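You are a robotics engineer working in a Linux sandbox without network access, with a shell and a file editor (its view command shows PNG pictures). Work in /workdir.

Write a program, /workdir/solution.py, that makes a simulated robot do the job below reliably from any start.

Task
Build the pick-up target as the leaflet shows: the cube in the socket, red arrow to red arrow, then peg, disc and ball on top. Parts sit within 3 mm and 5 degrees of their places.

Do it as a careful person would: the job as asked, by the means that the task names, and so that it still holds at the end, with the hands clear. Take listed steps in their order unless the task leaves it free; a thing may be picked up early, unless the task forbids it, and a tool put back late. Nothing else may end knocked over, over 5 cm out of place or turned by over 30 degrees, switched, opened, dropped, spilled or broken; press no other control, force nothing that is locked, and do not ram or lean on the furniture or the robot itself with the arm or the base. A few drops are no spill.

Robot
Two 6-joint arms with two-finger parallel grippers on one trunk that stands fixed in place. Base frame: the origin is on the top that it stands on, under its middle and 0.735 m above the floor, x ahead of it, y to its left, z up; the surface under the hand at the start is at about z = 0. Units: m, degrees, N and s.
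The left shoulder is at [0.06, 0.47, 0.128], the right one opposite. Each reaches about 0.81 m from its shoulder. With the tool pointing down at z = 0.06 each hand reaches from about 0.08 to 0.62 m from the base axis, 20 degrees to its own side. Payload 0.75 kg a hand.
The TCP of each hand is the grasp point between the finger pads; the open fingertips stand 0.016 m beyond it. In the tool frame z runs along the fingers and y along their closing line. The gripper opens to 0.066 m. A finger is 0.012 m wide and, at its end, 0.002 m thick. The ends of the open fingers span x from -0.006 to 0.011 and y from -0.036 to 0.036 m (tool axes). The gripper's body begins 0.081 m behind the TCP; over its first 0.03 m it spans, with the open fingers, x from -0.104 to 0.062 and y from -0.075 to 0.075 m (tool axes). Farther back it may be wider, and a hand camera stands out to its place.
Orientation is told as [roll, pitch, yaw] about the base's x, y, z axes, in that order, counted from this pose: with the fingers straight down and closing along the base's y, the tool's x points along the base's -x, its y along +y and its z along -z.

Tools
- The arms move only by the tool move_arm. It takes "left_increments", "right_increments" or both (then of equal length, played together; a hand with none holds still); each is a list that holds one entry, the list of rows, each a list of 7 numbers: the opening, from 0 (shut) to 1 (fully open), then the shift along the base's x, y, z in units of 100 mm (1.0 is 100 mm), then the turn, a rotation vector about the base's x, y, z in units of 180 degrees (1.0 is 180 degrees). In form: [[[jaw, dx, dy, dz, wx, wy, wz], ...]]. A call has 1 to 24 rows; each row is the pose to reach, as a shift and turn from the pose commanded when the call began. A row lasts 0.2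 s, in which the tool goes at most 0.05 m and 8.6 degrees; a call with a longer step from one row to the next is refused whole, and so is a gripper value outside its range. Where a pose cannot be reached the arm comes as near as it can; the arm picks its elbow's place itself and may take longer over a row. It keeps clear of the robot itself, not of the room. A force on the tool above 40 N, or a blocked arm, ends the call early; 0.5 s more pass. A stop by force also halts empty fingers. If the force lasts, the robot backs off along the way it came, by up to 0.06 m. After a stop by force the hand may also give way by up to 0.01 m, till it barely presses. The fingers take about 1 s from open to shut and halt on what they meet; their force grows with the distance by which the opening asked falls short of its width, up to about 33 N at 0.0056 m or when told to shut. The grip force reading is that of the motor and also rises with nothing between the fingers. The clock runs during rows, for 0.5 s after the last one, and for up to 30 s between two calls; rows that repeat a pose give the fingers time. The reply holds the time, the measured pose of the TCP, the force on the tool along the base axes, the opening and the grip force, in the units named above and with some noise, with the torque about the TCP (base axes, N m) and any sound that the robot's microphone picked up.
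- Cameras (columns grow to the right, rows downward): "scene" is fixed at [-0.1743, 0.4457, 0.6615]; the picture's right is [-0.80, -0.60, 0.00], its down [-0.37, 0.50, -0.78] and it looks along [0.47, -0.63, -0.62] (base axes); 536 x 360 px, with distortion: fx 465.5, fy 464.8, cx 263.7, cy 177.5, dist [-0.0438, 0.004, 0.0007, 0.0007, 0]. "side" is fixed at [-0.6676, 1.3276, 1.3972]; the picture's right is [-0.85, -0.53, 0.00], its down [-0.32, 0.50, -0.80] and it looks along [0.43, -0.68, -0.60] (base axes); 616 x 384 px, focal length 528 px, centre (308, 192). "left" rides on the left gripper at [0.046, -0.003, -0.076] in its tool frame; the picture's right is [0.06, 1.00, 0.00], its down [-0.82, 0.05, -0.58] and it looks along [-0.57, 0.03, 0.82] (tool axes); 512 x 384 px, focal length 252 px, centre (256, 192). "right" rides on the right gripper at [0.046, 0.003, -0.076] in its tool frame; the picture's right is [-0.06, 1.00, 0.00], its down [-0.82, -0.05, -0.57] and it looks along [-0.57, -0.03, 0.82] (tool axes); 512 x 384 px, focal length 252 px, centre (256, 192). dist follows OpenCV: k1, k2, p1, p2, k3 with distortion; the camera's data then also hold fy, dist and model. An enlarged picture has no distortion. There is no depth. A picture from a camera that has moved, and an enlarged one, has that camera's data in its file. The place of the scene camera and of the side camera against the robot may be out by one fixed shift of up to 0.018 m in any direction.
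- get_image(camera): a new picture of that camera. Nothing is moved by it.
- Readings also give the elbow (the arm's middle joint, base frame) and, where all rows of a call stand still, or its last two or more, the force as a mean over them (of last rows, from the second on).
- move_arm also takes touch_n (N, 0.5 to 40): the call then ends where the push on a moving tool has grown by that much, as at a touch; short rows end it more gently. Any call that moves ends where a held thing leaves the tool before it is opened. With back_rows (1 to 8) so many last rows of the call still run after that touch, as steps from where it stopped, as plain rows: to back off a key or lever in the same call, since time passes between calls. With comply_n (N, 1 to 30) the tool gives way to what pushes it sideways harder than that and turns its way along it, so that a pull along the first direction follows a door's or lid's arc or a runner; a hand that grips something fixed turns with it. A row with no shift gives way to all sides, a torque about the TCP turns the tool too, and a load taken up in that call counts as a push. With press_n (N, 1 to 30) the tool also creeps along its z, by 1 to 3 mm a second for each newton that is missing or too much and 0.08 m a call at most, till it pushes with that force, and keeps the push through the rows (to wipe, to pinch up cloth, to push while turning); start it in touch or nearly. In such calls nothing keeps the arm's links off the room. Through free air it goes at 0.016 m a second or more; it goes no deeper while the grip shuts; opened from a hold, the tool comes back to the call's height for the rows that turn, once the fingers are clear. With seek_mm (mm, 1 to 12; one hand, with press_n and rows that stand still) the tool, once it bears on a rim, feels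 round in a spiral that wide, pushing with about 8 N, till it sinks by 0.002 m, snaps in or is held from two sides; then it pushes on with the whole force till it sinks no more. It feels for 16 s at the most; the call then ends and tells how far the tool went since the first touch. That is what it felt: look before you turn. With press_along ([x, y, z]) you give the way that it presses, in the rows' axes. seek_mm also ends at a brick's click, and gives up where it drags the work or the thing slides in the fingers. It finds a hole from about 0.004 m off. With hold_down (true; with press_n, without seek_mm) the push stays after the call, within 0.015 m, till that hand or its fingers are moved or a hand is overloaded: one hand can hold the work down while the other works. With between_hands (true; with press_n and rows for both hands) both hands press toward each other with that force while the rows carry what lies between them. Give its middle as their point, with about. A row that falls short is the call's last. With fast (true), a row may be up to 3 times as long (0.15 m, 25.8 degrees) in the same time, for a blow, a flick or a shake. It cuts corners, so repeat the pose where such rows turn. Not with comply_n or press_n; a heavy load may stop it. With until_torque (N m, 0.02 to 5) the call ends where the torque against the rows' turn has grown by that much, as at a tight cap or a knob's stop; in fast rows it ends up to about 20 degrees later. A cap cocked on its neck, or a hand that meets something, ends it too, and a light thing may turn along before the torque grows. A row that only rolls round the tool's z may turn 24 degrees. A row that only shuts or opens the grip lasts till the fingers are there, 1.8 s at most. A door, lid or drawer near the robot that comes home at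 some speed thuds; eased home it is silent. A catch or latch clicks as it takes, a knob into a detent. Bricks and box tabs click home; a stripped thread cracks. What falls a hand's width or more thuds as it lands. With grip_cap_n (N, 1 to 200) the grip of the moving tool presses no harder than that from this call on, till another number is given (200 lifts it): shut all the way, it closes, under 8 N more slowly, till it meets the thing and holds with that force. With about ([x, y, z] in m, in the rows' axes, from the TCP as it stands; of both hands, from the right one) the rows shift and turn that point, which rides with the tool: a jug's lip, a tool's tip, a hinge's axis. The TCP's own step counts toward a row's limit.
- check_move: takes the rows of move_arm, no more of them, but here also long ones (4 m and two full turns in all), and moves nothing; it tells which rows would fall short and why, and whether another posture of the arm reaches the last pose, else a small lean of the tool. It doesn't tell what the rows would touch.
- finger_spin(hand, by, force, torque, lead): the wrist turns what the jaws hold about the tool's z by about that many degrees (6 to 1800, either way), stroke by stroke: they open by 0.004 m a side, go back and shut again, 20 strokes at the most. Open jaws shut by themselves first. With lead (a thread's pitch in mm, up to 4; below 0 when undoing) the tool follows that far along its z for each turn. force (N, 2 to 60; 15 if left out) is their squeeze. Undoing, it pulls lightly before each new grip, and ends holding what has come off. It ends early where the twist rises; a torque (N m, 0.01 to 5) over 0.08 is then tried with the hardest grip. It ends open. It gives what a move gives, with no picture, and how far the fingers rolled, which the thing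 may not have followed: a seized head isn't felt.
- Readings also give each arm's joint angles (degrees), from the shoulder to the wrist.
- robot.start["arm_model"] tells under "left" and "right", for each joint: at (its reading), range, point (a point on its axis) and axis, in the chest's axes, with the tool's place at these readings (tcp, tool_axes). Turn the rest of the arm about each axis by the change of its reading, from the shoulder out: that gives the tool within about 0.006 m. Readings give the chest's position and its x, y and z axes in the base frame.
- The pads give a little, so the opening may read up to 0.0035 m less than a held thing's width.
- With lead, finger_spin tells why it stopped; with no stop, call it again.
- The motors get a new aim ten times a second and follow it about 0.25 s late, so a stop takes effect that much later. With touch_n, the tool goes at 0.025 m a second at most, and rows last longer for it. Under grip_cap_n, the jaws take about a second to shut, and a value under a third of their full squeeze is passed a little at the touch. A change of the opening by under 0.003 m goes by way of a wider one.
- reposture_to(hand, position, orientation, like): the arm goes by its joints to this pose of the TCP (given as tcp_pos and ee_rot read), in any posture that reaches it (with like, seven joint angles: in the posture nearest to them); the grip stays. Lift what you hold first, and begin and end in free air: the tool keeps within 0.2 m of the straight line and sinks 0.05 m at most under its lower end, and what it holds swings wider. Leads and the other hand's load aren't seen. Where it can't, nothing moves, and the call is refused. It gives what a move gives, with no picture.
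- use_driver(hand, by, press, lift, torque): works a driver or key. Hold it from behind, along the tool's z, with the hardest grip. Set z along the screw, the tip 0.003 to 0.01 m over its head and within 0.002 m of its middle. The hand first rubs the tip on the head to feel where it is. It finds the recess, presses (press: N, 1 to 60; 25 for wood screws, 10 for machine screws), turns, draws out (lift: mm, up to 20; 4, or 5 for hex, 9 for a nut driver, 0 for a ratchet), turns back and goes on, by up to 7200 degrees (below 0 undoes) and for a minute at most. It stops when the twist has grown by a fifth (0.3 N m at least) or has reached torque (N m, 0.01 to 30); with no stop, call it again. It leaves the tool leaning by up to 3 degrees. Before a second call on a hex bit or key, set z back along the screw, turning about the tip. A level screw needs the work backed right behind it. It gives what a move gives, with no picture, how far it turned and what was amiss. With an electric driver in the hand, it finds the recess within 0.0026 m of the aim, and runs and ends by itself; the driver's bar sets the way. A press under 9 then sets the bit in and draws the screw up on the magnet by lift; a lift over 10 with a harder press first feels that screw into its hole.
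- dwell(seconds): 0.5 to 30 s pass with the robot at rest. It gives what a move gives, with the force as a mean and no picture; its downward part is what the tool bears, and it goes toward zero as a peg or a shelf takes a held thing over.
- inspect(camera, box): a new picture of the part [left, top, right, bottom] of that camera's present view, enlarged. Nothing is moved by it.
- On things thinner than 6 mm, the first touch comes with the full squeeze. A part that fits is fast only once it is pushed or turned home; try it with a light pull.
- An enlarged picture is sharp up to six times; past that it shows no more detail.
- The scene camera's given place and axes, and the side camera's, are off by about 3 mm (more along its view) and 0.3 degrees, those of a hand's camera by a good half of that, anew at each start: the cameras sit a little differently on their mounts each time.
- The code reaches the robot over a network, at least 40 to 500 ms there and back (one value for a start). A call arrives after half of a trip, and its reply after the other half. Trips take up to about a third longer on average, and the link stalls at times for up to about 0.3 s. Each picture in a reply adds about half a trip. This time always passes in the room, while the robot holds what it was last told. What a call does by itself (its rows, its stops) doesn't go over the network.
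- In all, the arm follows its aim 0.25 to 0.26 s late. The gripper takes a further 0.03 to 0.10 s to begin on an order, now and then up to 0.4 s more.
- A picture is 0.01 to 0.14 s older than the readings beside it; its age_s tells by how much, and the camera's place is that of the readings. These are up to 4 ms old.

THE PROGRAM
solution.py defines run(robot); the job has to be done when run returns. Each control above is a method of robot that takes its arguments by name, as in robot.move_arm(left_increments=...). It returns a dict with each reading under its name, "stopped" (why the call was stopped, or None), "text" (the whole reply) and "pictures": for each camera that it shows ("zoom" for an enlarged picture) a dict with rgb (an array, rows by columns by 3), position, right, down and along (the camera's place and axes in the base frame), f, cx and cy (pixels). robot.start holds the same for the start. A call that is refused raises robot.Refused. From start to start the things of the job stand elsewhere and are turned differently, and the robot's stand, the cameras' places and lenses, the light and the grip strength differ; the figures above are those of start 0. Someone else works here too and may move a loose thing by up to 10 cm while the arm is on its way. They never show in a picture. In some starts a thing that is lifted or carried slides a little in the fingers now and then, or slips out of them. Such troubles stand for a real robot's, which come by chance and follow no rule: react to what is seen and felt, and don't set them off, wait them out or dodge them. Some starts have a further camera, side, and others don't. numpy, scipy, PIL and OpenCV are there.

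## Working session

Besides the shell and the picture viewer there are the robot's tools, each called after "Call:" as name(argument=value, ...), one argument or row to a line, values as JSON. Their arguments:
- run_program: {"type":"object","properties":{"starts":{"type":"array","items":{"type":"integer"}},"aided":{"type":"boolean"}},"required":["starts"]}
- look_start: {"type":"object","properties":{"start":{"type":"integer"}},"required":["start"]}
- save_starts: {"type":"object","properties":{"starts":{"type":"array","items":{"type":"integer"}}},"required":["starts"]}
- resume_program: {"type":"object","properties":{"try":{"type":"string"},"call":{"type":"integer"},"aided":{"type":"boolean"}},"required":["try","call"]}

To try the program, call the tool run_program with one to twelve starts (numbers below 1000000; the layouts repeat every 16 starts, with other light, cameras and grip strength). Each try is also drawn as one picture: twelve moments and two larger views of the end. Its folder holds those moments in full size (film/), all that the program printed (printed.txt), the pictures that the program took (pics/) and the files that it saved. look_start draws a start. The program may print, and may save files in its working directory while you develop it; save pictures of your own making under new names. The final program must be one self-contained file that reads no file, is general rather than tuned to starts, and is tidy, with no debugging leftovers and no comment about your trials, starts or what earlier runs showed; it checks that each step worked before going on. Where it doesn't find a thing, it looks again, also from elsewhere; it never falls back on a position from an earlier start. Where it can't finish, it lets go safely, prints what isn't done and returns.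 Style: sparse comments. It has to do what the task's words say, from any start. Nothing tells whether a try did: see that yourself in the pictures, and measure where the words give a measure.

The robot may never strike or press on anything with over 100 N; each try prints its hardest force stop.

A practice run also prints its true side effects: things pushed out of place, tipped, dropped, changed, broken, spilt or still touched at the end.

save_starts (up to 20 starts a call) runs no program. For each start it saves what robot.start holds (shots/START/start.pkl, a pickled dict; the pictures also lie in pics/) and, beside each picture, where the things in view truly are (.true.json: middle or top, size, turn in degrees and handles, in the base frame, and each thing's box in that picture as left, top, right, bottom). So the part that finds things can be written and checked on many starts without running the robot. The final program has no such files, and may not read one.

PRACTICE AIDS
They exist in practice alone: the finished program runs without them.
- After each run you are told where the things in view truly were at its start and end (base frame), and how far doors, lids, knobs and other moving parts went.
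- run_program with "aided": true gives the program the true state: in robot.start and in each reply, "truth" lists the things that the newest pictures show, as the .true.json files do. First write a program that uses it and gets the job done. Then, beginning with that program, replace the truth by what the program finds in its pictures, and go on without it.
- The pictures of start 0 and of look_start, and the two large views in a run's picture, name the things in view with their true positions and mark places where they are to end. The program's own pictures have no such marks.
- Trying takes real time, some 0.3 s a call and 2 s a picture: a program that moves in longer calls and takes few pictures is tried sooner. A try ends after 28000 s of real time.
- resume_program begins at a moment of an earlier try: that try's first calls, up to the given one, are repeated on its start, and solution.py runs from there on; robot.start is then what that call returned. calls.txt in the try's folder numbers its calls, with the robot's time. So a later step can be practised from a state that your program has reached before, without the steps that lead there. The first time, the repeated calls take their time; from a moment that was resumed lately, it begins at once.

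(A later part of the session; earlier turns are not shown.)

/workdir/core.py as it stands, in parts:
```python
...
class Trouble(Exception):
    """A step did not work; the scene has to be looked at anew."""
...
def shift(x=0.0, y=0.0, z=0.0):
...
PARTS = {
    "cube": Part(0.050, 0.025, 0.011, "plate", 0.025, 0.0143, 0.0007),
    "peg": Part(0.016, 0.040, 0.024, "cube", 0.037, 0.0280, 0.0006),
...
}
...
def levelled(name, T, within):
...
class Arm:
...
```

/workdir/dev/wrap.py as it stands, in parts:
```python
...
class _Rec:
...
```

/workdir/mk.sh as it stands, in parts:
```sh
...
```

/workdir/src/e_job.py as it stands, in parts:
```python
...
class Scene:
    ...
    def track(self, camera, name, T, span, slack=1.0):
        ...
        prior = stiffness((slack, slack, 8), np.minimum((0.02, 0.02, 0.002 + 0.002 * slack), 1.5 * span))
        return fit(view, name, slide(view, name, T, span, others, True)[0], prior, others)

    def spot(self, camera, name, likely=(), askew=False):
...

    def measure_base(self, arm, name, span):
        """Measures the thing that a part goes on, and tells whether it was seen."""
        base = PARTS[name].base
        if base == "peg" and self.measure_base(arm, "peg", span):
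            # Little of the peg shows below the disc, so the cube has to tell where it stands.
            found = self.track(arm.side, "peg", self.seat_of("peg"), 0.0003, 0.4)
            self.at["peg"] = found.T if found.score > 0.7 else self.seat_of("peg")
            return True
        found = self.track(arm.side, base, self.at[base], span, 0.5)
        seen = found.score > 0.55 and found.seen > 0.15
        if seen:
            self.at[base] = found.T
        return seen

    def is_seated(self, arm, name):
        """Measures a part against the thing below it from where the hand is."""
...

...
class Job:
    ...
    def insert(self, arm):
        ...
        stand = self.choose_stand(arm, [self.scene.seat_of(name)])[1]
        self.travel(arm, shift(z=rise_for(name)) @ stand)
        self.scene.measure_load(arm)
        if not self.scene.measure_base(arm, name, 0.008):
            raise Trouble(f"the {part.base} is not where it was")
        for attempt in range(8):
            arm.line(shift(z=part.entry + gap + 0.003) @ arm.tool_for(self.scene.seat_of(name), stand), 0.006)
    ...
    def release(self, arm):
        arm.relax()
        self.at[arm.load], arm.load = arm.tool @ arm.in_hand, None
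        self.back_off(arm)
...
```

View /workdir/v/t.png

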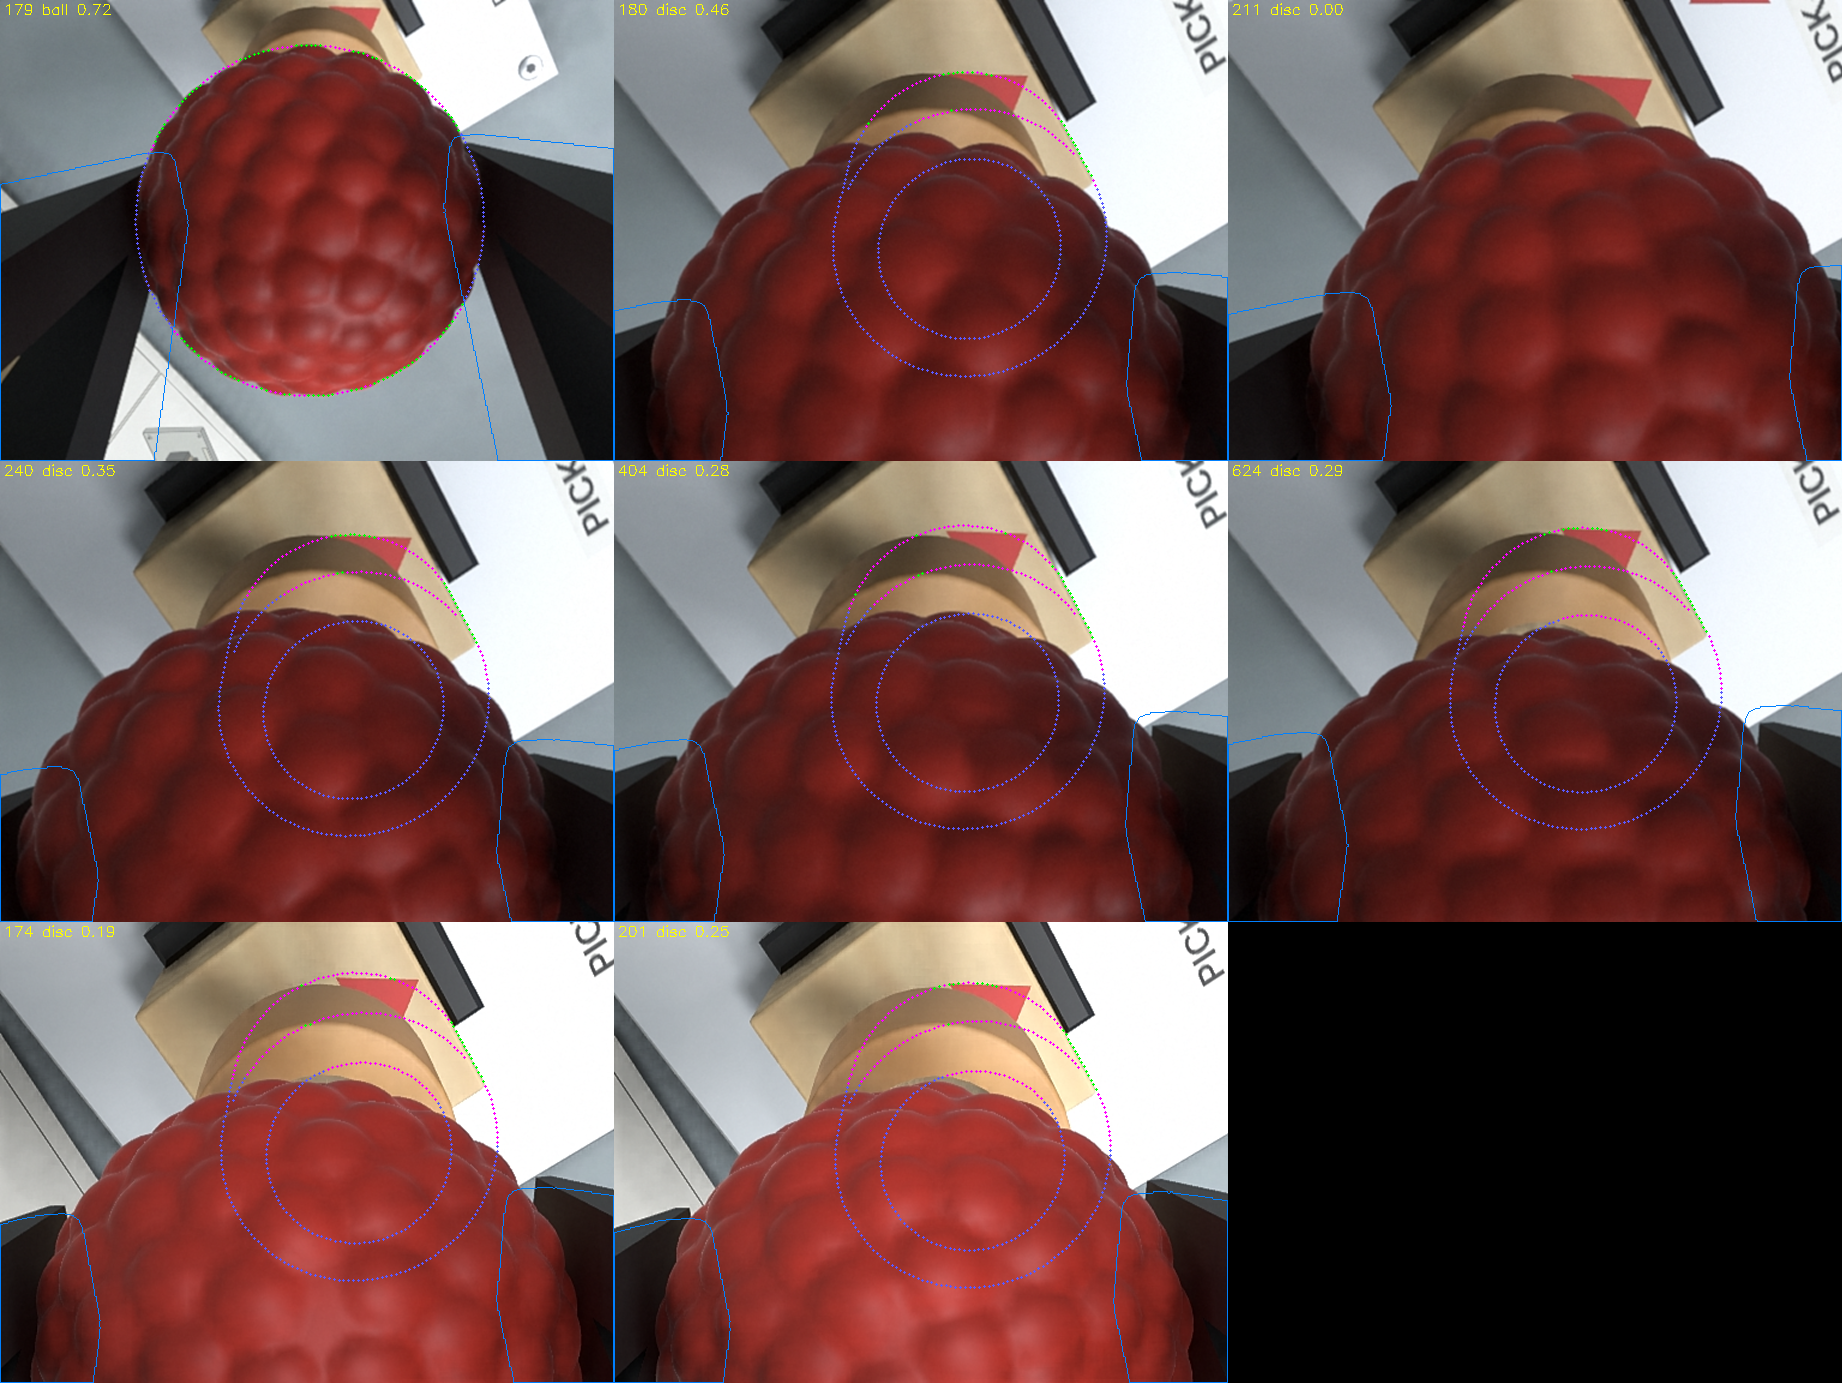

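```bash
cd /workdir && python3 - <<'E'
p='src/e_job.py'; s=open(p).read()
old=s[s.index("    def measure_base(self"):s.index("    def is_seated(self")]
new='''    def measure_base(self, arm, name, span):
        """Measures the thing that a part goes on, and tells whether its place is known."""
        base = PARTS[name].base
        # Little of the peg or the disc shows below the next part, so the cube has to tell where they stand.
        inferred = base in ("peg", "disc") and self.measure_base(arm, "peg", span)
        if inferred:
            for below in ("peg", base):
                self.at[below] = self.seat_of(below)
        found = self.track(arm.side, base, self.at[base], PARTS[name].play / 2 if inferred else span, 0.5)
        seen = found.score > (0.7 if inferred else 0.55) and found.seen > 0.15
        if seen:
            self.at[base] = found.T
        return seen or inferred

'''
s=s.replace(old,new)
s=s.replace('''        return fit(view, name, slide(view, name, T, span, others, True)[0], prior, others)
''','''        guesses = slide(view, name, T, span, others, True)[0], T
        return max((fit(view, name, guess, prior, others) for guess in guesses), key=lambda f: f.score)
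''')
s=s.replace('''        self.travel(arm, shift(z=rise_for(name)) @ stand)
        self.scene.measure_load(arm)
        if not self.scene.measure_base(arm, name, 0.008):
            raise Trouble(f"the {part.base} is not where it was")
''','''        for aside in (0, 0.02, 0.04):
            self.travel(arm, shift(z=rise_for(name) + aside / 2) @ stand @ shift(-aside))
            self.scene.measure_load(arm)
            if self.scene.measure_base(arm, name, 0.008):
                break
        else:
            raise Trouble(f"the {part.base} is not where it was")
''')
s=s.replace("self.at[arm.load], arm.load = arm.tool @ arm.in_hand, None","self.at[arm.load], arm.load = levelled(arm.load, arm.tool @ arm.in_hand, 15), None")
open(p,'w').write(s)
E
./mk.sh; grep -n "in \[" runs/015_start*/detail.txt | awk -F'in ' '{print $1, $2}' | cut -c1-130 | awk '{print}' | grep -v ball | head -150 | python3 -c "
import sys,re
last={}
for l in sys.stdin:
    m=re.match(r'runs/(\S+)/detail.txt:\d+:\[(\d+)\]\s+load (\w+) (\S+) w (\S+)\s+\[([^\]]*)\] \[([^\]]*)\]',l)
    if not m: continue
    k=(m[1],m[3]); v=[float(x) for x in m[6].split()]+[float(x) for x in m[7].split()]
    if k in last and (abs(v[2]-last[k][2])>2 or abs(v[3]-last[k][3])>3): print(k,m[2],last[k],'->',v)
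    last[k]=v
"; sed -n '/^\[53\]/,/^\[72\]/p' runs/015_start16/detail.txt | cut -c1-200
```

```text
('015_start17', 'disc') 165 [0.05, 0.3, 5.59, -7.22, -0.18] -> [-0.04, -0.01, 5.61, -11.25, -0.63]
('015_start18', 'cube') 67 [2.46, 0.78, 11.04, -7.29, -0.56] -> [2.86, -1.18, 16.43, -8.57, -0.25]
[53]   track scene disc 0.93 seen 1.00 marks 0.86 [122.99  76.77  13.68] tilt 0.6 hd 4.0 | true [126.  76.  13.] tilt 0 yaw 90.0
[53] plan cube right cost 0.4 tilt 8 
[55]   track right cube 0.87 seen 1.00 marks 0.97 [ 339.25 -150.     25.76] tilt 0.2 hd -167.2 | true [ 341. -151.   25.] tilt 0 yaw 102.0
[57]   track right cube 0.86 seen 1.00 marks 0.95 [ 339.27 -149.93   25.93] tilt 0.3 hd -167.2 | true [ 341. -151.   25.] tilt 0 yaw 102.0
[59]   track right cube 0.87 seen 0.88 marks 0.95 [ 339.19 -149.88   26.05] tilt 0.6 hd -167.4 | true [ 341. -151.   25.] tilt 0 yaw 102.0
[62]   load cube 0.81 w 0.0495 in [0.46 0.16 8.97] [-7.64  0.47] [ 338.8  -151.01   68.16] tilt 0.7 hd -167.8 | true [ 340. -152.   67.] tilt 0 yaw 101.0
[63]    !! stopped in row 1 (right hand): the held thing left the tool; the commanded pose is now the measured one []
[63] The cube slipped out of the fingers; looking again
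[66]   track scene ball 0.93 seen 1.00 marks 0.00 [ 258.49 -155.1    22.91] tilt 0.1 hd -3.4 | true [ 258. -153.   25.] tilt 142 yaw -176.0
[67]   track scene peg 0.88 seen 0.81 marks 0.00 [ 254.38 -212.46   47.88] tilt 0.1 hd 0.6 | true [ 255. -212.   48.] tilt 0 yaw 90.0
[70]   spot scene cube (False,) 0.94 seen 1.00 marks 0.89 [ 339.01 -160.5    23.44] tilt 1.0 hd -169.1 | true [ 338. -159.   25.] tilt 0 yaw 100.0
[71]   track scene disc 0.93 seen 1.00 marks 0.88 [122.98  76.77  13.7 ] tilt 0.6 hd 4.1 | true [126.  76.  13.] tilt 0 yaw 90.0
[71] plan cube right cost 0.4 tilt 8 
[73]   track right cube 0.88 seen 1.00 marks 0.97 [ 336.81 -157.64   25.78] tilt 0.2 hd -168.6 | true [ 338. -159.   25.] tilt 0 yaw 100.0
[75]   track right cube 0.85 seen 1.00 marks 0.96 [ 336.66 -157.82   25.6 ] tilt 0.2 hd -168.6 | true [ 338. -159.   25.] tilt 0 yaw 100.0
[77]   track right cube 0.91 seen 0.91 marks 0.95 [ 336.47 -157.63   26.03] tilt 0.5 hd -168.7 | true [ 338. -159.   25.] tilt 0 yaw 100.0
[80]   load cube 0.78 w 0.0495 in [1.45 0.19 9.79] [-7.89  0.52] [ 337.23 -157.     67.94] tilt 0.7 hd -169.1 | true [ 339. -158.   67.] tilt 0 yaw 100.0
[83]   load cube 0.96 w 0.0495 in [ 3.76 -0.11 10.  ] [-8.53  0.04] [243.12 -48.86  77.13] tilt 1.0 hd 1.8 | true [244. -49.  76.] tilt 1 yaw -89.0
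[84]   track right plate 0.93 seen 0.32 marks 0.96 [243.75 -49.09   8.16] tilt 0.5 hd 0.9
[86]   load cube 0.91 w 0.0495 in [ 3.61 -0.16  9.73] [-8.64  0.2 ] [243.94 -49.84  52.51] tilt 0.3 hd 1.0 | true [245. -50.  51.] tilt 0 yaw -90.0
[87]   track right plate 0.95 seen 0.29 marks 0.95 [243.57 -49.44   8.51] tilt 0.5 hd 0.9
[89]   poise n 2 pred [-0.06  0.08] gap 6.1 q [  62.   27.   83.   10.   74. -119.]
[90]   lower cube [-0.01 -0.24 -6.44] [-4.7 -7.8 -0.7]
[92]   pressed n 2 1.3 [-1.5 -4.  10.3] cube off [ 0.73 -0.57]
[96]   track right plate 0.96 seen 0.39 marks 0.98 [243.67 -49.58   8.13] tilt 0.5 hd 0.9
[97]   track right cube 0.95 seen 0.88 marks 0.96 [244.57 -49.27  34.42] tilt 0.2 hd 0.9 | true [245. -50.  33.] tilt 0 yaw -90.0
[97]   seated cube True [0.82 0.51 0.  ]
[100]   track scene cube 0.97 seen 0.78 marks 0.94 [243.79 -49.22  33.26] tilt 0.5 hd 0.3 | true [245. -50.  33.] tilt 0 yaw -90.0
[101]   track scene ball 0.94 seen 1.00 marks 0.00 [ 258.61 -155.26   22.7 ] tilt 0.0 hd -3.6 | true [ 258. -153.   25.] tilt 142 yaw -176.0
[102]   track scene peg 0.88 seen 0.81 marks 0.00 [ 254.39 -212.49   47.85] tilt 0.1 hd 0.6 | true [ 255. -212.   48.] tilt 0 yaw 90.0
[103]   track scene disc 0.93 seen 1.00 marks 0.88 [122.97  76.78  13.72] tilt 0.6 hd 4.2 | true [126.  76.  13.] tilt 0 yaw 90.0
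[103] plan peg right cost 0.0 tilt 8 
[105]   track right peg 0.97 seen 0.80 marks 0.00 [ 254.09 -212.66   50.47] tilt 0.5 hd 2.2 | true [ 255. -212.   48.] tilt 0 yaw 90.0
[107]   track right peg 0.89 seen 0.88 marks 0.00 [ 253.55 -212.43   50.05] tilt 0.6 hd 2.6 | true [ 255. -212.   48.] tilt 0 yaw 90.0
[109]   track right peg 0.86 seen 0.89 marks 0.00 [ 253.69 -211.93   49.42] tilt 1.1 hd 5.1 | true [ 255. -212.   48.] tilt 0 yaw 90.0
[113]   load peg 0.96 w 0.0144 in [ 3.14 -0.29 25.13] [-7.98  0.35] [ 253.5  -212.32  106.3 ] tilt 0.3 hd 5.2 | true [ 254. -212.  105.] tilt 0 yaw 90.0
[115]   load peg 0.97 w 0.0144 in [ 2.63 -0.46 26.21] [-8.81  0.25] [244.74 -50.04 126.26] tilt 1.0 hd 14.7 | true [246. -50. 125.] tilt 0 yaw 100.0
[116]   track right cube 0.92 seen 0.62 marks 0.95 [243.61 -50.02  34.33] tilt 0.7 hd 1.0 | true [245. -50.  33.] tilt 0 yaw -90.0
[118]   load peg 0.94 w 0.0144 in [ 2.54 -0.59 26.47] [-8.91  0.29] [242.8  -49.48 104.3 ] tilt 0.5 hd 15.0 | true [245. -50. 104.] tilt 0 yaw 100.0
[119]   track right cube 0.90 seen 0.63 marks 0.90 [243.54 -49.56  34.13] tilt 0.6 hd 1.0 | true [245. -50.  33.] tilt 0 yaw -90.0
[120]   poise n 1 pred [-0.03  0.46] gap 1.8 q [66. 15. 90.  1. 66.  7.]
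[121]   lower peg [-0.23 -1.66 -9.85] [-2.8 -4.4 -1.4]
[124]   pressed n 3 -0.5 [-1.  -2.   8.4] peg off [ 0.2  -0.82]
[128]   track right cube 0.87 seen 0.66 marks 0.90 [243.76 -50.53  34.03] tilt 0.6 hd 0.9 | true [245. -50.  33.] tilt 0 yaw -90.0
[129]   track right peg 0.95 seen 0.65 marks 0.00 [243.84 -50.44  71.48] tilt 0.0 hd 18.4 | true [246. -50.  70.] tilt 0 yaw 100.0
[129]   seated peg True [0.44 0.01 0.  ]
[131]   track scene peg 0.89 seen 0.62 marks 0.00 [244.1  -49.88  70.31] tilt 0.1 hd 3.5 | true [246. -50.  70.] tilt 0 yaw 100.0
[132]   track scene ball 0.93 seen 1.00 marks 0.00 [ 258.49 -155.13   22.89] tilt 0.0 hd -3.9 | true [ 258. -153.   25.] tilt 142 yaw -176.0
[133]   track scene disc 0.93 seen 1.00 marks 0.88 [122.97  76.78  13.71] tilt 0.6 hd 4.4 | true [126.  76.  13.] tilt 0 yaw 90.0
[133] plan disc right cost 0.2 tilt 8 
[136]   track right disc 0.97 seen 1.00 marks 0.96 [122.26  75.41  15.62] tilt 0.4 hd 7.1 | true [126.  76.  13.] tilt 0 yaw 90.0
[138]   track right disc 0.99 seen 1.00 marks 0.97 [122.21  75.46  15.58] tilt 0.3 hd 7.3 | true [126.  76.  13.] tilt 0 yaw 90.0
[140]   track right disc 0.99 seen 1.00 marks 0.97 [121.97  75.37  15.67] tilt 0.2 hd 8.4 | true [126.  76.  13.] tilt 0 yaw 90.0
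[146]   load disc 0.99 w 0.0375 in [ 2.01 -0.63  7.58] [-8.45  0.32] [121.53  75.99  59.54] tilt 0.3 hd 8.1 | true [125.  77.  57.] tilt 0 yaw 90.0
[148]   load disc 0.99 w 0.0369 in [ 2.34 -0.73  7.7 ] [-8.31  0.2 ] [243.97 -50.24 156.61] tilt 0.6 hd -0.2 | true [246. -50. 155.] tilt 1 yaw 76.0
[149]   track right cube 0.91 seen 0.66 marks 0.94 [243.79 -50.87  34.23] tilt 0.8 hd 0.9 | true [245. -50.  33.] tilt 0 yaw -90.0
[150]   track right peg 0.87 seen 0.30 marks 0.00 [244.11 -50.62  71.23] tilt 0.2 hd 0.5 | true [246. -50.  70.] tilt 0 yaw 100.0
[152]   load disc 0.99 w 0.0369 in [ 2.15 -0.41  8.15] [-8.46  0.23] [244.12 -50.6  131.84] tilt 0.0 hd 1.8 | true [246. -50. 130.] tilt 0 yaw 76.0
[153]   track right cube 0.89 seen 0.56 marks 0.94 [243.61 -50.68  34.55] tilt 0.9 hd 1.1 | true [245. -50.  33.] tilt 0 yaw -90.0
[154]   track right peg 0.77 seen 0.14 marks 0.00 [243.73 -50.67  71.55] tilt 0.1 hd 3.0 | true [246. -50.  70.] tilt 0 yaw 100.0
[156]   poise n 2 pred [-0.34 -0.16] gap 2.9 q [66. 15. 88.  1. 68.  7.]
[157]   lower disc [-1.21  0.26 -8.27] [-0.6 -3.1  0.2]
[159]   pressed n 2 -0.6 [ 1.3  1.6 11.5] disc off [-2.52  1.44]
[163]   track right cube 0.88 seen 0.48 marks 0.93 [244.01 -50.08  34.38] tilt 0.4 hd 1.0 | true [245. -50.  33.] tilt 0 yaw -90.0
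[164]   track right peg 0.00 seen 0.00 marks 0.00 
[165]   track right disc 0.96 seen 1.00 marks 0.97 [243.69 -50.64 110.89] tilt 0.2 hd 1.6 | true [245. -50. 109.] tilt 0 yaw 76.0
[165]   seated disc True [-0.05 -0.59  0.  ]
[167]   track scene disc 0.94 seen 1.00 marks 0.93 [243.61 -50.04 109.37] tilt 0.9 hd 0.2 | true [245. -50. 109.] tilt 0 yaw 76.0
[168]   track scene ball 0.95 seen 1.00 marks 0.00 [ 258.64 -155.3    22.66] tilt 0.0 hd -3.4 | true [ 258. -153.   25.] tilt 142 yaw -176.0
[168] plan ball right cost 0.3 tilt 0 
[170]   track right ball 0.78 seen 1.00 marks 0.00 [ 256.88 -153.17   26.93] tilt 0.1 hd -0.1 | true [ 258. -153.   25.] tilt 142 yaw -176.0
[172]   track right ball 0.79 seen 1.00 marks 0.00 [ 256.8  -153.03   26.91] tilt 1.0 hd 3.0 | true [ 258. -153.   25.] tilt 142 yaw -176.0
[174]   track right ball 0.78 seen 1.00 marks 0.00 [ 256.52 -152.62   26.14] tilt 0.6 hd 0.4 | true [ 258. -153.   25.] tilt 142 yaw -176.0
[177]   load ball 0.77 w 0.048 in [ 1.49 -0.5   1.98] [-2.72  0.3 ] [ 258.66 -153.28   61.57] tilt 2.8 hd 1.4 | true [ 260. -154.   60.] tilt 143 yaw -176.0
[179]   load ball 0.72 w 0.048 in [ 1.57 -0.56  2.22] [-4.12  0.69] [243.42 -53.53 176.19] tilt 4.3 hd 1.1 | true [245. -53. 174.] tilt 143 yaw -176.0
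[180]   track right disc 0.46 seen 0.28 marks 0.00 [238.43 -47.3  110.58] tilt 0.3 hd -2.2 | true [245. -50. 109.] tilt 0 yaw 76.0
[180] The disc is not where it was; looking again
[185]   load ball 0.72 w 0.0477 in [ 1.96 -0.89  1.12] [-32.76   0.1 ] [ 131.78 -267.42   62.42] tilt 32.1 hd 11.2 | true [ 132. -267.   60.] tilt 144 yaw -161.0
[189]   pressed n 3 -0.6 [-1.  -2.4 17.7] ball off [229.52  53.37]
[194]   track scene disc 0.94 seen 1.00 marks 0.93 [243.6  -50.03 109.38] tilt 0.9 hd 0.0 | true [245. -50. 109.] tilt 0 yaw 76.0
[195]   track scene ball 0.93 seen 1.00 marks 0.00 [ 134.51 -256.47   23.78] tilt 30.2 hd 7.9 | true [ 135. -255.   25.] tilt 118 yaw -167.0
[195] plan ball right cost 0.2 tilt 0 
[197]   track right ball 0.82 seen 1.00 marks 0.00 [ 134.81 -255.43   26.6 ] tilt 30.1 hd 10.5 | true [ 135. -255.   25.] tilt 118 yaw -167.0
[199]   track right ball 0.76 seen 1.00 marks 0.00 [ 133.9  -256.08   26.88] tilt 1.1 hd 2.3 | true [ 135. -255.   25.] tilt 118 yaw -167.0
[201]   track right ball 0.69 seen 0.97 marks 0.00 [ 133.64 -255.34   26.73] tilt 1.1 hd 1.3 | true [ 135. -255.   25.] tilt 118 yaw -167.0
[206]   load ball 0.70 w 0.048 in [ 2.54 -0.44  2.28] [-11.89  -0.12] [ 130.49 -254.69   61.74] tilt 19.1 hd -2.0 | true [ 131. -253.   60.] tilt 119 yaw -166.0
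[210]   load ball 0.68 w 0.048 in [ 2.68 -0.66  2.  ] [-14.42  -0.22] [237.45 -51.31 175.34] tilt 15.1 hd 0.3 | true [239. -51. 173.] tilt 91 yaw -180.0
[211]   track right disc 0.00 seen 0.00 marks 0.00 
[211] The disc is not where it was; looking again
[216]   load ball 0.74 w 0.0477 in [ 2.65 -0.57  1.34] [-3.59 -0.2 ] [ 129.9  -267.96   60.58] tilt 3.4 hd 14.7 | true [ 130. -268.   59.] tilt 93 yaw -165.0
[222]   pressed n 5 -4.1 [-2.4 -6.  19.8] ball off [227.42  51.84]
[227]   track scene disc 0.94 seen 1.00 marks 0.93 [243.59 -50.02 109.4 ] tilt 0.9 hd 0.3 | true [245. -50. 109.] tilt 0 yaw 76.0
[228]   track scene ball 0.94 seen 1.00 marks 0.00 [ 136.63 -256.08   21.17] tilt 1.3 hd 14.4 | true [ 136. -252.   25.] tilt 63 yaw 157.0
[228] plan ball right cost 0.3 tilt 1 
[230]   track right ball 0.77 seen 1.00 marks 0.00 [ 135.76 -252.63   26.85] tilt 1.2 hd 16.0 | true [ 136. -252.   25.] tilt 63 yaw 157.0
[232]   track right ball 0.76 seen 1.00 marks 0.00 [ 135.31 -252.23   27.38] tilt 0.5 hd 2.3 | true [ 136. -252.   25.] tilt 63 yaw 157.0
[234]   track right ball 0.73 seen 1.00 marks 0.00 [ 134.88 -252.08   27.25] tilt 0.8 hd -1.5 | true [ 136. -252.   25.] tilt 63 yaw 157.0
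[237]   load ball 0.71 w 0.048 in [ 1.08 -0.14  1.65] [-0.79 -0.21] [ 135.16 -251.41   62.67] tilt 0.6 hd 0.3 | true [ 136. -251.   60.] tilt 64 yaw 158.0
[239]   load ball 0.71 w 0.048 in [ 1.2  -0.74  1.64] [ 0.91 -0.11] [245.58 -53.95 177.93] tilt 1.0 hd 15.9 | true [247. -54. 176.] tilt 63 yaw 172.0
[240]   track right disc 0.35 seen 0.31 marks 0.00 [238.8  -46.99 109.4 ] tilt 0.5 hd 2.9 | true [245. -50. 109.] tilt 0 yaw 76.0
[240] The disc is not where it was; looking again
[244]   load ball 0.71 w 0.048 in [ 1.65 -0.53  1.7 ] [0.21 0.09] [ 129.83 -269.21   59.23] tilt 0.2 hd 30.6 | true [ 130. -268.   57.] tilt 63 yaw -173.0
[247]   pressed n 2 0.9 [-4.2 -4.9 21.3] ball off [235.98  53.58]
[252]   track scene disc 0.94 seen 1.00 marks 0.93 [243.58 -50.01 109.41] tilt 0.9 hd -0.2 | true [245. -50. 109.] tilt 0 yaw 76.0
[253]   track scene ball 0.92 seen 1.00 marks 0.00 [ 132.77 -263.24   23.13] tilt 1.9 hd 30.2 | true [ 133. -261.   25.] tilt 58 yaw 167.0
[253] plan ball right cost 0.2 tilt 2 
[255]   track right ball 0.75 seen 1.00 marks 0.00 [ 132.79 -261.64   27.28] tilt 1.7 hd 27.9 | true [ 133. -261.   25.] tilt 58 yaw 167.0
[257]   track right ball 0.81 seen 1.00 marks 0.00 [ 132.08 -261.14   27.37] tilt 0.9 hd -0.6 | true [ 133. -261.   25.] tilt 58 yaw 167.0
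[259]   track right ball 0.77 seen 1.00 marks 0.00 [ 132.09 -261.06   27.2 ] tilt 0.8 hd -1.6 | true [ 133. -261.   25.] tilt 58 yaw 167.0
[262]   load ball 0.75 w 0.048 in [ 0.55 -0.38  1.63] [-3.58  0.2 ] [ 133.   -258.96   62.45] tilt 3.5 hd 1.6 | true [ 134. -259.   60.] tilt 58 yaw 168.0
[265]   load ball 0.77 w 0.048 in [ 0.5  -0.71  2.05] [-0.41  0.91] [242.78 -52.47 178.85] tilt 1.1 hd 15.8 | true [244. -52. 177.] tilt 58 yaw -178.0
[266]   track right disc 0.40 seen 0.31 marks 0.00 [238.09 -47.03 110.21] tilt 0.2 hd 3.0 | true [245. -50. 109.] tilt 0 yaw 76.0
[266] The disc is not where it was; looking again
[270]   load ball 0.76 w 0.048 in [ 0.73 -0.53  1.85] [-3.52  1.23] [ 129.71 -270.04   58.6 ] tilt 4.0 hd 30.3 | true [ 130. -270.   56.] tilt 57 yaw -164.0
[273]   pressed n 2 1.1 [-1.7 -2.8 20.4] ball off [235.05  53.25]
[278]   track scene disc 0.94 seen 1.00 marks 0.93 [243.59 -50.02 109.41] tilt 0.9 hd 0.3 | true [245. -50. 109.] tilt 0 yaw 76.0
[279]   track scene ball 0.94 seen 1.00 marks 0.00 [ 133.85 -262.91   22.99] tilt 2.0 hd 23.5 | true [ 134. -260.   25.] tilt 62 yaw 169.0
[279] plan ball right cost 0.3 tilt 2 
[281]   track right ball 0.80 seen 1.00 marks 0.00 [ 134.05 -260.98   27.48] tilt 2.6 hd 29.0 | true [ 134. -260.   25.] tilt 62 yaw 169.0
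[283]   track right ball 0.80 seen 1.00 marks 0.00 [ 133.49 -261.11   27.17] tilt 0.2 hd 2.9 | true [ 134. -260.   25.] tilt 62 yaw 169.0
[285]   track right ball 0.81 seen 1.00 marks 0.00 [ 133.15 -260.74   27.18] tilt 1.5 hd -0.9 | true [ 134. -260.   25.] tilt 62 yaw 169.0
[288]   load ball 0.77 w 0.048 in [ 0.12 -0.57  1.65] [ 5.12 -0.99] [ 135.35 -258.16   64.04] tilt 5.5 hd 1.2 | true [ 136. -258.   61.] tilt 63 yaw 170.0
[291]   load ball 0.76 w 0.048 in [ 0.15 -0.7   1.89] [ 3.64 -1.04] [243.13 -51.64 176.93] tilt 3.9 hd 2.7 | true [245. -51. 175.] tilt 63 yaw 172.0
[292]   track right disc 0.41 seen 0.34 marks 0.00 [238.32 -47.1  109.99] tilt 0.2 hd -2.5 | true [245. -50. 109.] tilt 0 yaw 76.0
[292] The disc is not where it was; looking again
[296]   load ball 0.75 w 0.048 in [ 0.42 -0.57  2.29] [ 2.66 -1.38] [ 129.85 -270.84   57.48] tilt 2.7 hd 16.4 | true [ 130. -270.   55.] tilt 63 yaw -176.0
[299]   pressed n 2 0.9 [-2.3 -6.3 22.4] ball off [237.13  54.45]
[304]   track scene disc 0.94 seen 1.00 marks 0.93 [243.61 -50.03 109.38] tilt 0.9 hd -0.0 | true [245. -50. 109.] tilt 0 yaw 76.0
[305]   track scene ball 0.95 seen 1.00 marks 0.00 [ 132.92 -263.31   23.36] tilt 4.4 hd 16.2 | true [ 133. -261.   25.] tilt 74 yaw 152.0
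< truncated lines 132-177 >
...9  54.37]
[416]   track scene disc 0.94 seen 1.00 marks 0.93 [243.57 -50.01 109.42] tilt 0.9 hd 0.1 | true [245. -50. 109.] tilt 0 yaw 76.0
[417]   track scene ball 0.94 seen 1.00 marks 0.00 [ 132.51 -261.56   23.59] tilt 34.7 hd -6.6 | true [ 133. -260.   25.] tilt 80 yaw 160.0
[417] plan ball right cost 0.3 tilt 5 
[419]   track right ball 0.85 seen 1.00 marks 0.00 [ 132.78 -260.11   27.28] tilt 34.5 hd -3.9 | true [ 133. -260.   25.] tilt 80 yaw 160.0
[421]   track right ball 0.83 seen 1.00 marks 0.00 [ 132.78 -258.64   27.21] tilt 1.0 hd 2.1 | true [ 133. -260.   25.] tilt 80 yaw 160.0
[424]   track right ball 0.80 seen 1.00 marks 0.00 [ 132.86 -258.56   27.  ] tilt 0.7 hd 2.3 | true [ 133. -260.   25.] tilt 80 yaw 160.0
[427]   load ball 0.76 w 0.0477 in [-0.82 -0.59  0.4 ] [42.06  1.61] [ 133.78 -257.29   60.76] tilt 2.5 hd -2.5 | true [ 134. -258.   58.] tilt 80 yaw 161.0
[430]   load ball 0.73 w 0.0465 in [-1.61 -0.67 -2.4 ] [39.51  2.71] [242.54 -53.72 182.73] tilt 39.6 hd -22.9 | true [244. -53. 181.] tilt 64 yaw -132.0
[431]   track right disc 0.28 seen 0.40 marks 0.00 [237.79 -47.66 110.06] tilt 0.2 hd 4.6 | true [245. -50. 109.] tilt 0 yaw 76.0
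[431] The disc is not where it was; looking again
[435]   load ball 0.70 w 0.0465 in [-1.12 -0.57 -2.26] [42.31  3.14] [ 129.57 -269.15   59.42] tilt 42.5 hd -9.7 | true [ 130. -268.   57.] tilt 64 yaw -118.0
[439]   pressed n 3 -1.7 [-1.7 -7.5 22.6] ball off [238.14  53.8 ]
[444]   track scene disc 0.94 seen 1.00 marks 0.93 [243.58 -50.01 109.41] tilt 0.9 hd 0.2 | true [245. -50. 109.] tilt 0 yaw 76.0
[445]   track scene ball 0.95 seen 1.00 marks 0.00 [ 134.27 -262.92   22.54] tilt 44.0 hd -6.8 | true [ 134. -260.   25.] tilt 75 yaw -124.0
[445] plan ball right cost 0.3 tilt 4 
[447]   track right ball 0.83 seen 1.00 marks 0.00 [ 133.77 -261.04   27.3 ] tilt 44.1 hd -8.4 | true [ 134. -260.   25.] tilt 75 yaw -124.0
[449]   track right ball 0.74 seen 1.00 marks 0.00 [ 134.47 -259.21   27.45] tilt 0.9 hd 1.1 | true [ 134. -260.   25.] tilt 75 yaw -124.0
[451]   track right ball 0.76 seen 1.00 marks 0.00 [ 134.12 -259.16   26.87] tilt 1.5 hd 2.2 | true [ 134. -260.   25.] tilt 75 yaw -124.0
[454]   load ball 0.78 w 0.0477 in [-1.67 -0.44  0.03] [48.33  0.1 ] [ 136.19 -257.29   59.73] tilt 8.1 hd -0.6 | true [ 136. -258.   58.] tilt 76 yaw -118.0
[457]   load ball 0.77 w 0.0477 in [-1.71 -0.28  0.57] [48.93  0.79] [243.05 -53.86 178.95] tilt 48.9 hd -20.3 | true [245. -54. 177.] tilt 61 yaw -124.0
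[458]   track right disc 0.38 seen 0.34 marks 0.00 [237.91 -47.63 109.4 ] tilt 0.2 hd -2.0 | true [245. -50. 109.] tilt 0 yaw 76.0
[458] The disc is not where it was; looking again
[462]   load ball 0.77 w 0.0477 in [-1.68 -0.67  0.62] [46.51  1.35] [ 130.52 -270.13   60.25] tilt 46.6 hd -6.3 | true [ 131. -270.   58.] tilt 60 yaw -110.0
[465]   pressed n 2 0.3 [-0.1 -2.3 19.6] ball off [236.68  52.48]
[470]   track scene disc 0.94 seen 1.00 marks 0.93 [243.59 -50.02 109.4 ] tilt 0.9 hd 0.0 | true [245. -50. 109.] tilt 0 yaw 76.0
[471]   track scene ball 0.95 seen 1.00 marks 0.00 [ 134.06 -261.06   22.57] tilt 48.9 hd -7.1 | true [ 134. -258.   25.] tilt 68 yaw -112.0
[471] plan ball right cost 0.3 tilt 9 
[473]   track right ball 0.83 seen 1.00 marks 0.00 [ 133.52 -259.28   27.18] tilt 48.8 hd -7.9 | true [ 134. -258.   25.] tilt 68 yaw -112.0
[475]   track right ball 0.80 seen 1.00 marks 0.00 [ 134.1  -257.42   27.34] tilt 0.1 hd -3.3 | true [ 134. -258.   25.] tilt 68 yaw -112.0
[477]   track right ball 0.79 seen 1.00 marks 0.00 [ 133.64 -257.19   26.89] tilt 1.0 hd -2.2 | true [ 134. -258.   25.] tilt 68 yaw -112.0
[480]   load ball 0.78 w 0.0477 in [-1.88 -0.43  0.43] [34.04  0.47] [ 134.93 -255.98   60.57] tilt 6.3 hd 0.0 | true [ 135. -257.   59.] tilt 68 yaw -112.0
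[483]   load ball 0.80 w 0.0477 in [-2.13 -0.66  0.8 ] [36.28  1.68] [242.8  -53.89 179.01] tilt 36.0 hd -18.8 | true [244. -54. 177.] tilt 58 yaw -124.0
[484]   track right disc 0.36 seen 0.35 marks 0.00 [237.77 -47.85 110.45] tilt 0.3 hd 4.0 | true [245. -50. 109.] tilt 0 yaw 76.0
[484] The disc is not where it was; looking again
[488]   load ball 0.80 w 0.0477 in [-1.79 -0.6   0.61] [34.04  2.46] [ 128.87 -271.45   57.95] tilt 34.0 hd -4.3 | true [ 129. -271.   56.] tilt 58 yaw -109.0
[491]   pressed n 2 1.2 [-2.5 -6.5 19.5] ball off [240.42  50.32]
[496]   track scene disc 0.94 seen 1.00 marks 0.93 [243.56 -50.   109.44] tilt 0.9 hd 0.1 | true [245. -50. 109.] tilt 0 yaw 76.0
[497]   track scene ball 0.93 seen 1.00 marks 0.00 [ 133.5  -263.1    23.86] tilt 35.4 hd -9.8 | true [ 134. -261.   25.] tilt 59 yaw -110.0
[497] plan ball right cost 0.3 tilt 5 
[499]   track right ball 0.76 seen 1.00 marks 0.00 [ 133.64 -261.93   27.16] tilt 35.0 hd -7.3 | true [ 134. -261.   25.] tilt 59 yaw -110.0
[501]   track right ball 0.78 seen 1.00 marks 0.00 [ 134.11 -260.57   27.32] tilt 1.6 hd -0.6 | true [ 134. -261.   25.] tilt 59 yaw -110.0
[503]   track right ball 0.82 seen 1.00 marks 0.00 [ 133.81 -260.27   26.78] tilt 0.3 hd -2.7 | true [ 134. -261.   25.] tilt 59 yaw -110.0
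[510]   load ball 0.75 w 0.048 in [-1.03 -0.57  2.83] [37.28 -0.69] [ 134.73 -260.65   59.  ] tilt 2.9 hd -0.7 | true [ 135. -261.   57.] tilt 59 yaw -110.0
[513]   load ball 0.72 w 0.048 in [-1.28 -0.33  3.14] [37.   -1.27] [241.99 -54.35 178.88] tilt 36.8 hd -17.5 | true [244. -54. 177.] tilt 60 yaw -124.0
[514]   track right disc 0.33 seen 0.32 marks 0.00 [237.56 -47.56 109.4 ] tilt 0.1 hd -4.2 | true [245. -50. 109.] tilt 0 yaw 76.0
[514] The disc is not where it was; looking again
[518]   load ball 0.81 w 0.048 in [-1.21 -0.61  3.32] [41.21 -0.61] [ 131.43 -267.83   60.35] tilt 41.5 hd -4.7 | true [ 132. -267.   58.] tilt 60 yaw -109.0
[521]   pressed n 2 1.2 [-3.5 -6.7 23.6] ball off [237.64  53.32]
[526]   track scene disc 0.94 seen 1.00 marks 0.93 [243.57 -50.01 109.42] tilt 0.9 hd 0.0 | true [245. -50. 109.] tilt 0 yaw 76.0
[527]   track scene ball 0.96 seen 1.00 marks 0.00 [ 132.45 -263.51   22.77] tilt 42.8 hd -1.0 | true [ 132. -261.   25.] tilt 58 yaw -109.0
[527] plan ball right cost 0.3 tilt 3 
[529]   track right ball 0.76 seen 1.00 marks 0.00 [ 132.19 -261.77   27.14] tilt 42.6 hd -4.8 | true [ 132. -261.   25.] tilt 58 yaw -109.0
[531]   track right ball 0.80 seen 1.00 marks 0.00 [ 132.52 -260.     27.44] tilt 1.1 hd -0.1 | true [ 132. -261.   25.] tilt 58 yaw -109.0
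[534]   track right ball 0.75 seen 1.00 marks 0.00 [ 132.17 -259.89   27.15] tilt 0.9 hd 0.8 | true [ 132. -261.   25.] tilt 58 yaw -109.0
[537]   load ball 0.70 w 0.048 in [-1.31 -0.68  1.48] [35.68  0.67] [ 133.11 -259.18   59.92] tilt 4.5 hd -1.3 | true [ 133. -260.   58.] tilt 58 yaw -110.0
[540]   load ball 0.72 w 0.048 in [-1.6  -0.62  2.78] [36.12  0.72] [241.89 -54.44 177.23] tilt 35.7 hd -18.0 | true [244. -54. 175.] tilt 70 yaw -125.0
[541]   track right disc 0.41 seen 0.31 marks 0.00 [237.44 -47.3  109.18] tilt 0.3 hd 1.2 | true [245. -50. 109.] tilt 0 yaw 76.0
[541] The disc is not where it was; looking again
[546]   load ball 0.70 w 0.048 in [-1.43 -0.88  2.81] [51.23  0.99] [ 130.63 -268.21   59.76] tilt 51.5 hd -6.6 | true [ 131. -268.   57.] tilt 71 yaw -111.0
[549]   pressed n 2 1.1 [-4.  -6.5 23.8] ball off [239.67  54.81]
[554]   track scene disc 0.94 seen 1.00 marks 0.93 [243.58 -50.02 109.41] tilt 0.9 hd -0.1 | true [245. -50. 109.] tilt 0 yaw 76.0
[555]   track scene ball 0.94 seen 1.00 marks 0.00 [ 132.25 -264.42   23.63] tilt 52.7 hd -7.4 | true [ 132. -262.   25.] tilt 65 yaw -110.0
[555] plan ball right cost 0.3 tilt 13 
[557]   track right ball 0.72 seen 1.00 marks 0.00 [ 132.3  -263.9    27.26] tilt 51.9 hd -5.9 | true [ 132. -262.   25.] tilt 65 yaw -110.0
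[559]   track right ball 0.80 seen 1.00 marks 0.00 [ 132.85 -261.59   27.23] tilt 0.3 hd -2.6 | true [ 132. -262.   25.] tilt 65 yaw -110.0
[562]   track right ball 0.87 seen 1.00 marks 0.00 [ 132.6  -261.42   26.88] tilt 0.8 hd 0.7 | true [ 132. -262.   25.] tilt 65 yaw -110.0
[565]   load ball 0.80 w 0.0477 in [-1.93 -0.58  0.15] [40.86 -0.07] [ 133.8  -260.09   60.84] tilt 0.4 hd 0.7 | true [ 134. -261.   59.] tilt 66 yaw -110.0
[568]   load ball 0.81 w 0.0477 in [-2.36 -0.36  0.32] [40.26 -0.09] [241.66 -54.14 179.22] tilt 40.1 hd -16.9 | true [243. -54. 177.] tilt 84 yaw -131.0
[569]   track right disc 0.32 seen 0.35 marks 0.00 [237.22 -47.88 110.37] tilt 0.0 hd 3.4 | true [245. -50. 109.] tilt 0 yaw 76.0
[569] The disc is not where it was; looking again
[573]   load ball 0.78 w 0.0477 in [-2.62 -0.83  0.59] [39.48  0.07] [ 130.45 -269.57   58.28] tilt 39.5 hd -1.4 | true [ 130. -269.   56.] tilt 84 yaw -115.0
[576]   pressed n 2 0.3 [-1.3 -5.3 20.8] ball off [239.24  53.27]
[581]   track scene disc 0.94 seen 1.00 marks 0.93 [243.6  -50.03 109.38] tilt 0.9 hd 0.0 | true [245. -50. 109.] tilt 0 yaw 76.0
[582]   track scene ball 0.93 seen 1.00 marks 0.00 [ 133.06 -262.28   22.52] tilt 40.9 hd -2.5 | true [ 133. -259.   25.] tilt 75 yaw -112.0
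[582] plan ball right cost 0.3 tilt 1 
[584]   track right ball 0.77 seen 1.00 marks 0.00 [ 132.75 -260.23   27.3 ] tilt 41.4 hd -1.9 | true [ 133. -259.   25.] tilt 75 yaw -112.0
[586]   track right ball 0.83 seen 1.00 marks 0.00 [ 133.11 -258.7    27.19] tilt 0.4 hd -2.7 | true [ 133. -259.   25.] tilt 75 yaw -112.0
[589]   track right ball 0.84 seen 1.00 marks 0.00 [ 132.88 -258.44   27.12] tilt 0.6 hd -3.7 | true [ 133. -259.   25.] tilt 75 yaw -112.0
[592]   load ball 0.88 w 0.0477 in [-1.77 -0.77  0.08] [47.61  0.88] [ 134.42 -257.56   61.6 ] tilt 7.7 hd -1.0 | true [ 134. -258.   59.] tilt 76 yaw -113.0
[595]   load ball 0.83 w 0.0477 in [-2.41 -0.41  0.28] [48.37  0.72] [242.31 -53.74 177.53] tilt 48.0 hd -20.1 | true [244. -53. 175.] tilt 96 yaw 105.0
[596]   track right disc 0.38 seen 0.34 marks 0.00 [237.42 -47.47 109.7 ] tilt 0.2 hd 2.6 | true [245. -50. 109.] tilt 0 yaw 76.0
[596] The disc is not where it was; looking again
[600]   load ball 0.85 w 0.0477 in [-1.97 -0.96  0.31] [45.4   1.16] [ 131.25 -269.64   60.56] tilt 45.6 hd -5.4 | true [ 131. -269.   58.] tilt 96 yaw 116.0
[604]   pressed n 3 -1.1 [-0.6 -3.7 19.4] ball off [235.22  54.39]
[609]   track scene disc 0.94 seen 1.00 marks 0.93 [243.59 -50.03 109.39] tilt 0.9 hd 0.2 | true [245. -50. 109.] tilt 0 yaw 76.0
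[610]   track scene ball 0.95 seen 1.00 marks 0.00 [ 134.3  -259.73   21.58] tilt 47.6 hd -2.5 | true [ 134. -256.   25.] tilt 83 yaw -118.0
[610] plan ball right cost 0.3 tilt 8 
[612]   track right ball 0.78 seen 1.00 marks 0.00 [ 133.4  -256.98   27.24] tilt 47.5 hd -8.4 | true [ 134. -256.   25.] tilt 83 yaw -118.0
[614]   track right ball 0.88 seen 1.00 marks 0.00 [ 133.84 -255.3    26.95] tilt 1.4 hd 3.5 | true [ 134. -256.   25.] tilt 83 yaw -118.0
[617]   track right ball 0.86 seen 1.00 marks 0.00 [ 133.63 -255.22   26.96] tilt 1.4 hd -2.8 | true [ 134. -256.   25.] tilt 83 yaw -118.0
[620]   load ball 0.78 w 0.0471 in [-1.69 -0.63 -1.3 ] [46.19 -0.23] [ 135.94 -254.09   60.2 ] tilt 5.9 hd -1.1 | true [ 136. -255.   58.] tilt 85 yaw -123.0
[623]   load ball 0.73 w 0.0468 in [-2.6  -0.54 -2.21] [52.69  1.39] [243.91 -52.31 178.9 ] tilt 52.3 hd -22.9 | true [245. -52. 177.] tilt 106 yaw 92.0
[624]   track right disc 0.29 seen 0.43 marks 0.04 [238.17 -47.42 109.65] tilt 0.2 hd 4.3 | true [245. -50. 109.] tilt 0 yaw 76.0
[624] The disc is not where it was; looking again
[628]   load ball 0.79 w 0.0468 in [-1.9  -1.03 -1.82] [54.05  1.49] [ 130.98 -269.69   58.84] tilt 54.7 hd -7.7 | true [ 131. -269.   57.] tilt 106 yaw 105.0
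[631]   pressed n 2 -0.5 [-1.  -4.4 18.4] ball off [241.58  53.21]
[636]   track scene disc 0.94 seen 1.00 marks 0.93 [243.57 -50.01 109.42] tilt 0.9 hd 0.0 | true [245. -50. 109.] tilt 0 yaw 76.0
[637]   track scene ball 0.94 seen 1.00 marks 0.00 [ 132.43 -265.06   22.66] tilt 55.1 hd -10.7 | true [ 132. -262.   25.] tilt 100 yaw 153.0
[637] plan ball right cost 0.3 tilt 15 
[639]   track right ball 0.79 seen 1.00 marks 0.00 [ 131.93 -263.74   27.21] tilt 55.1 hd -6.8 | true [ 132. -262.   25.] tilt 100 yaw 153.0
[641]   track right ball 0.86 seen 1.00 marks 0.00 [ 132.32 -261.48   26.8 ] tilt 0.3 hd 3.3 | true [ 132. -262.   25.] tilt 100 yaw 153.0
[643]   track right ball 0.86 seen 0.96 marks 0.00 [ 132.16 -261.23   26.91] tilt 1.0 hd 3.1 | true [ 132. -262.   25.] tilt 100 yaw 153.0
[647]   load ball 0.74 w 0.0477 in [-1.03 -0.75  0.57] [46.94  0.44] [ 133.02 -260.51   62.02] tilt 6.9 hd -1.5 | true [ 133. -261.   60.] tilt 100 yaw 151.0
[651]   load ball 0.71 w 0.0474 in [-1.87 -0.48 -1.28] [72.49  0.65] [243.13 -54.62 181.12] tilt 72.5 hd -26.1 | true [245. -54. 179.] tilt 121 yaw 79.0
[652]   track right disc 0.34 seen 0.37 marks 0.00 [237.84 -47.48 109.46] tilt 0.2 hd 2.9 | true [245. -50. 109.] tilt 0 yaw 76.0
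[652] The disc is not where it was; looking again
[656]   load ball 0.72 w 0.0471 in [-1.39 -0.42 -0.75] [76.   -0.32] [ 130.46 -269.87   59.2 ] tilt 75.7 hd -11.3 | true [ 131. -269.   57.] tilt 121 yaw 94.0
[661]   pressed n 4 -2.5 [ 0.  -3.5 20.1] ball off [232.76  54.55]
[666]   track scene disc 0.94 seen 1.00 marks 0.93 [243.6  -50.03 109.39] tilt 0.9 hd 0.0 | true [245. -50. 109.] tilt 0 yaw 76.0
[667]   track scene ball 0.96 seen 1.00 marks 0.00 [ 135.65 -257.13   21.98] tilt 78.7 hd -12.5 | true [ 135. -254.   25.] tilt 109 yaw 126.0
[667] No way is found to take the ball; looking again
[668]   track scene disc 0.94 seen 1.00 marks 0.93 [243.58 -50.02 109.41] tilt 0.9 hd -0.1 | true [245. -50. 109.] tilt 0 yaw 76.0
[671]   spot scene ball (False,) 0.95 seen 1.00 marks 0.00 [ 135.72 -257.2    21.84] tilt 0.1 hd -4.1 | true [ 135. -254.   25.] tilt 109 yaw 126.0
[671] plan ball right cost 0.2 tilt 0 
[673]   track right ball 0.82 seen 1.00 marks 0.00 [ 134.89 -254.53   27.09] tilt 0.8 hd -0.5 | true [ 135. -254.   25.] tilt 109 yaw 126.0
[675]   track right ball 0.81 seen 1.00 marks 0.00 [ 134.88 -254.12   27.45] tilt 0.7 hd -0.2 | true [ 135. -254.   25.] tilt 109 yaw 126.0
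[677]   track right ball 0.79 seen 0.99 marks 0.00 [ 134.78 -254.14   26.99] tilt 0.4 hd 1.4 | true [ 135. -254.   25.] tilt 109 yaw 126.0
[681]   load ball 0.84 w 0.048 in [-0.33 -0.49  2.38] [0.85 0.08] [ 137.85 -251.     64.59] tilt 1.5 hd -1.0 | true [ 138. -251.   63.] tilt 112 yaw 129.0
[683]   load ball 0.80 w 0.048 in [-0.41 -0.81  2.47] [-1.81  0.73] [243.74 -53.75 176.73] tilt 2.1 hd -15.3 | true [245. -54. 175.] tilt 112 yaw 117.0
[684]   track right disc 0.38 seen 0.32 marks 0.00 [238.22 -47.27 108.84] tilt 0.2 hd -4.5 | true [245. -50. 109.] tilt 0 yaw 76.0
[684] The disc is not where it was; looking again
[688]   load ball 0.80 w 0.048 in [-0.42 -0.79  2.54] [0.58 1.08] [ 130.89 -268.7    59.99] tilt 1.2 hd -1.4 | true [ 131. -268.   58.] tilt 112 yaw 132.0
[691]   pressed n 2 0.7 [-0.7 -2.9 18.1] ball off [235.09  54.01]
[695] Not done: the ball is not in its place
[695] cpu 32 sim 1166.0
```

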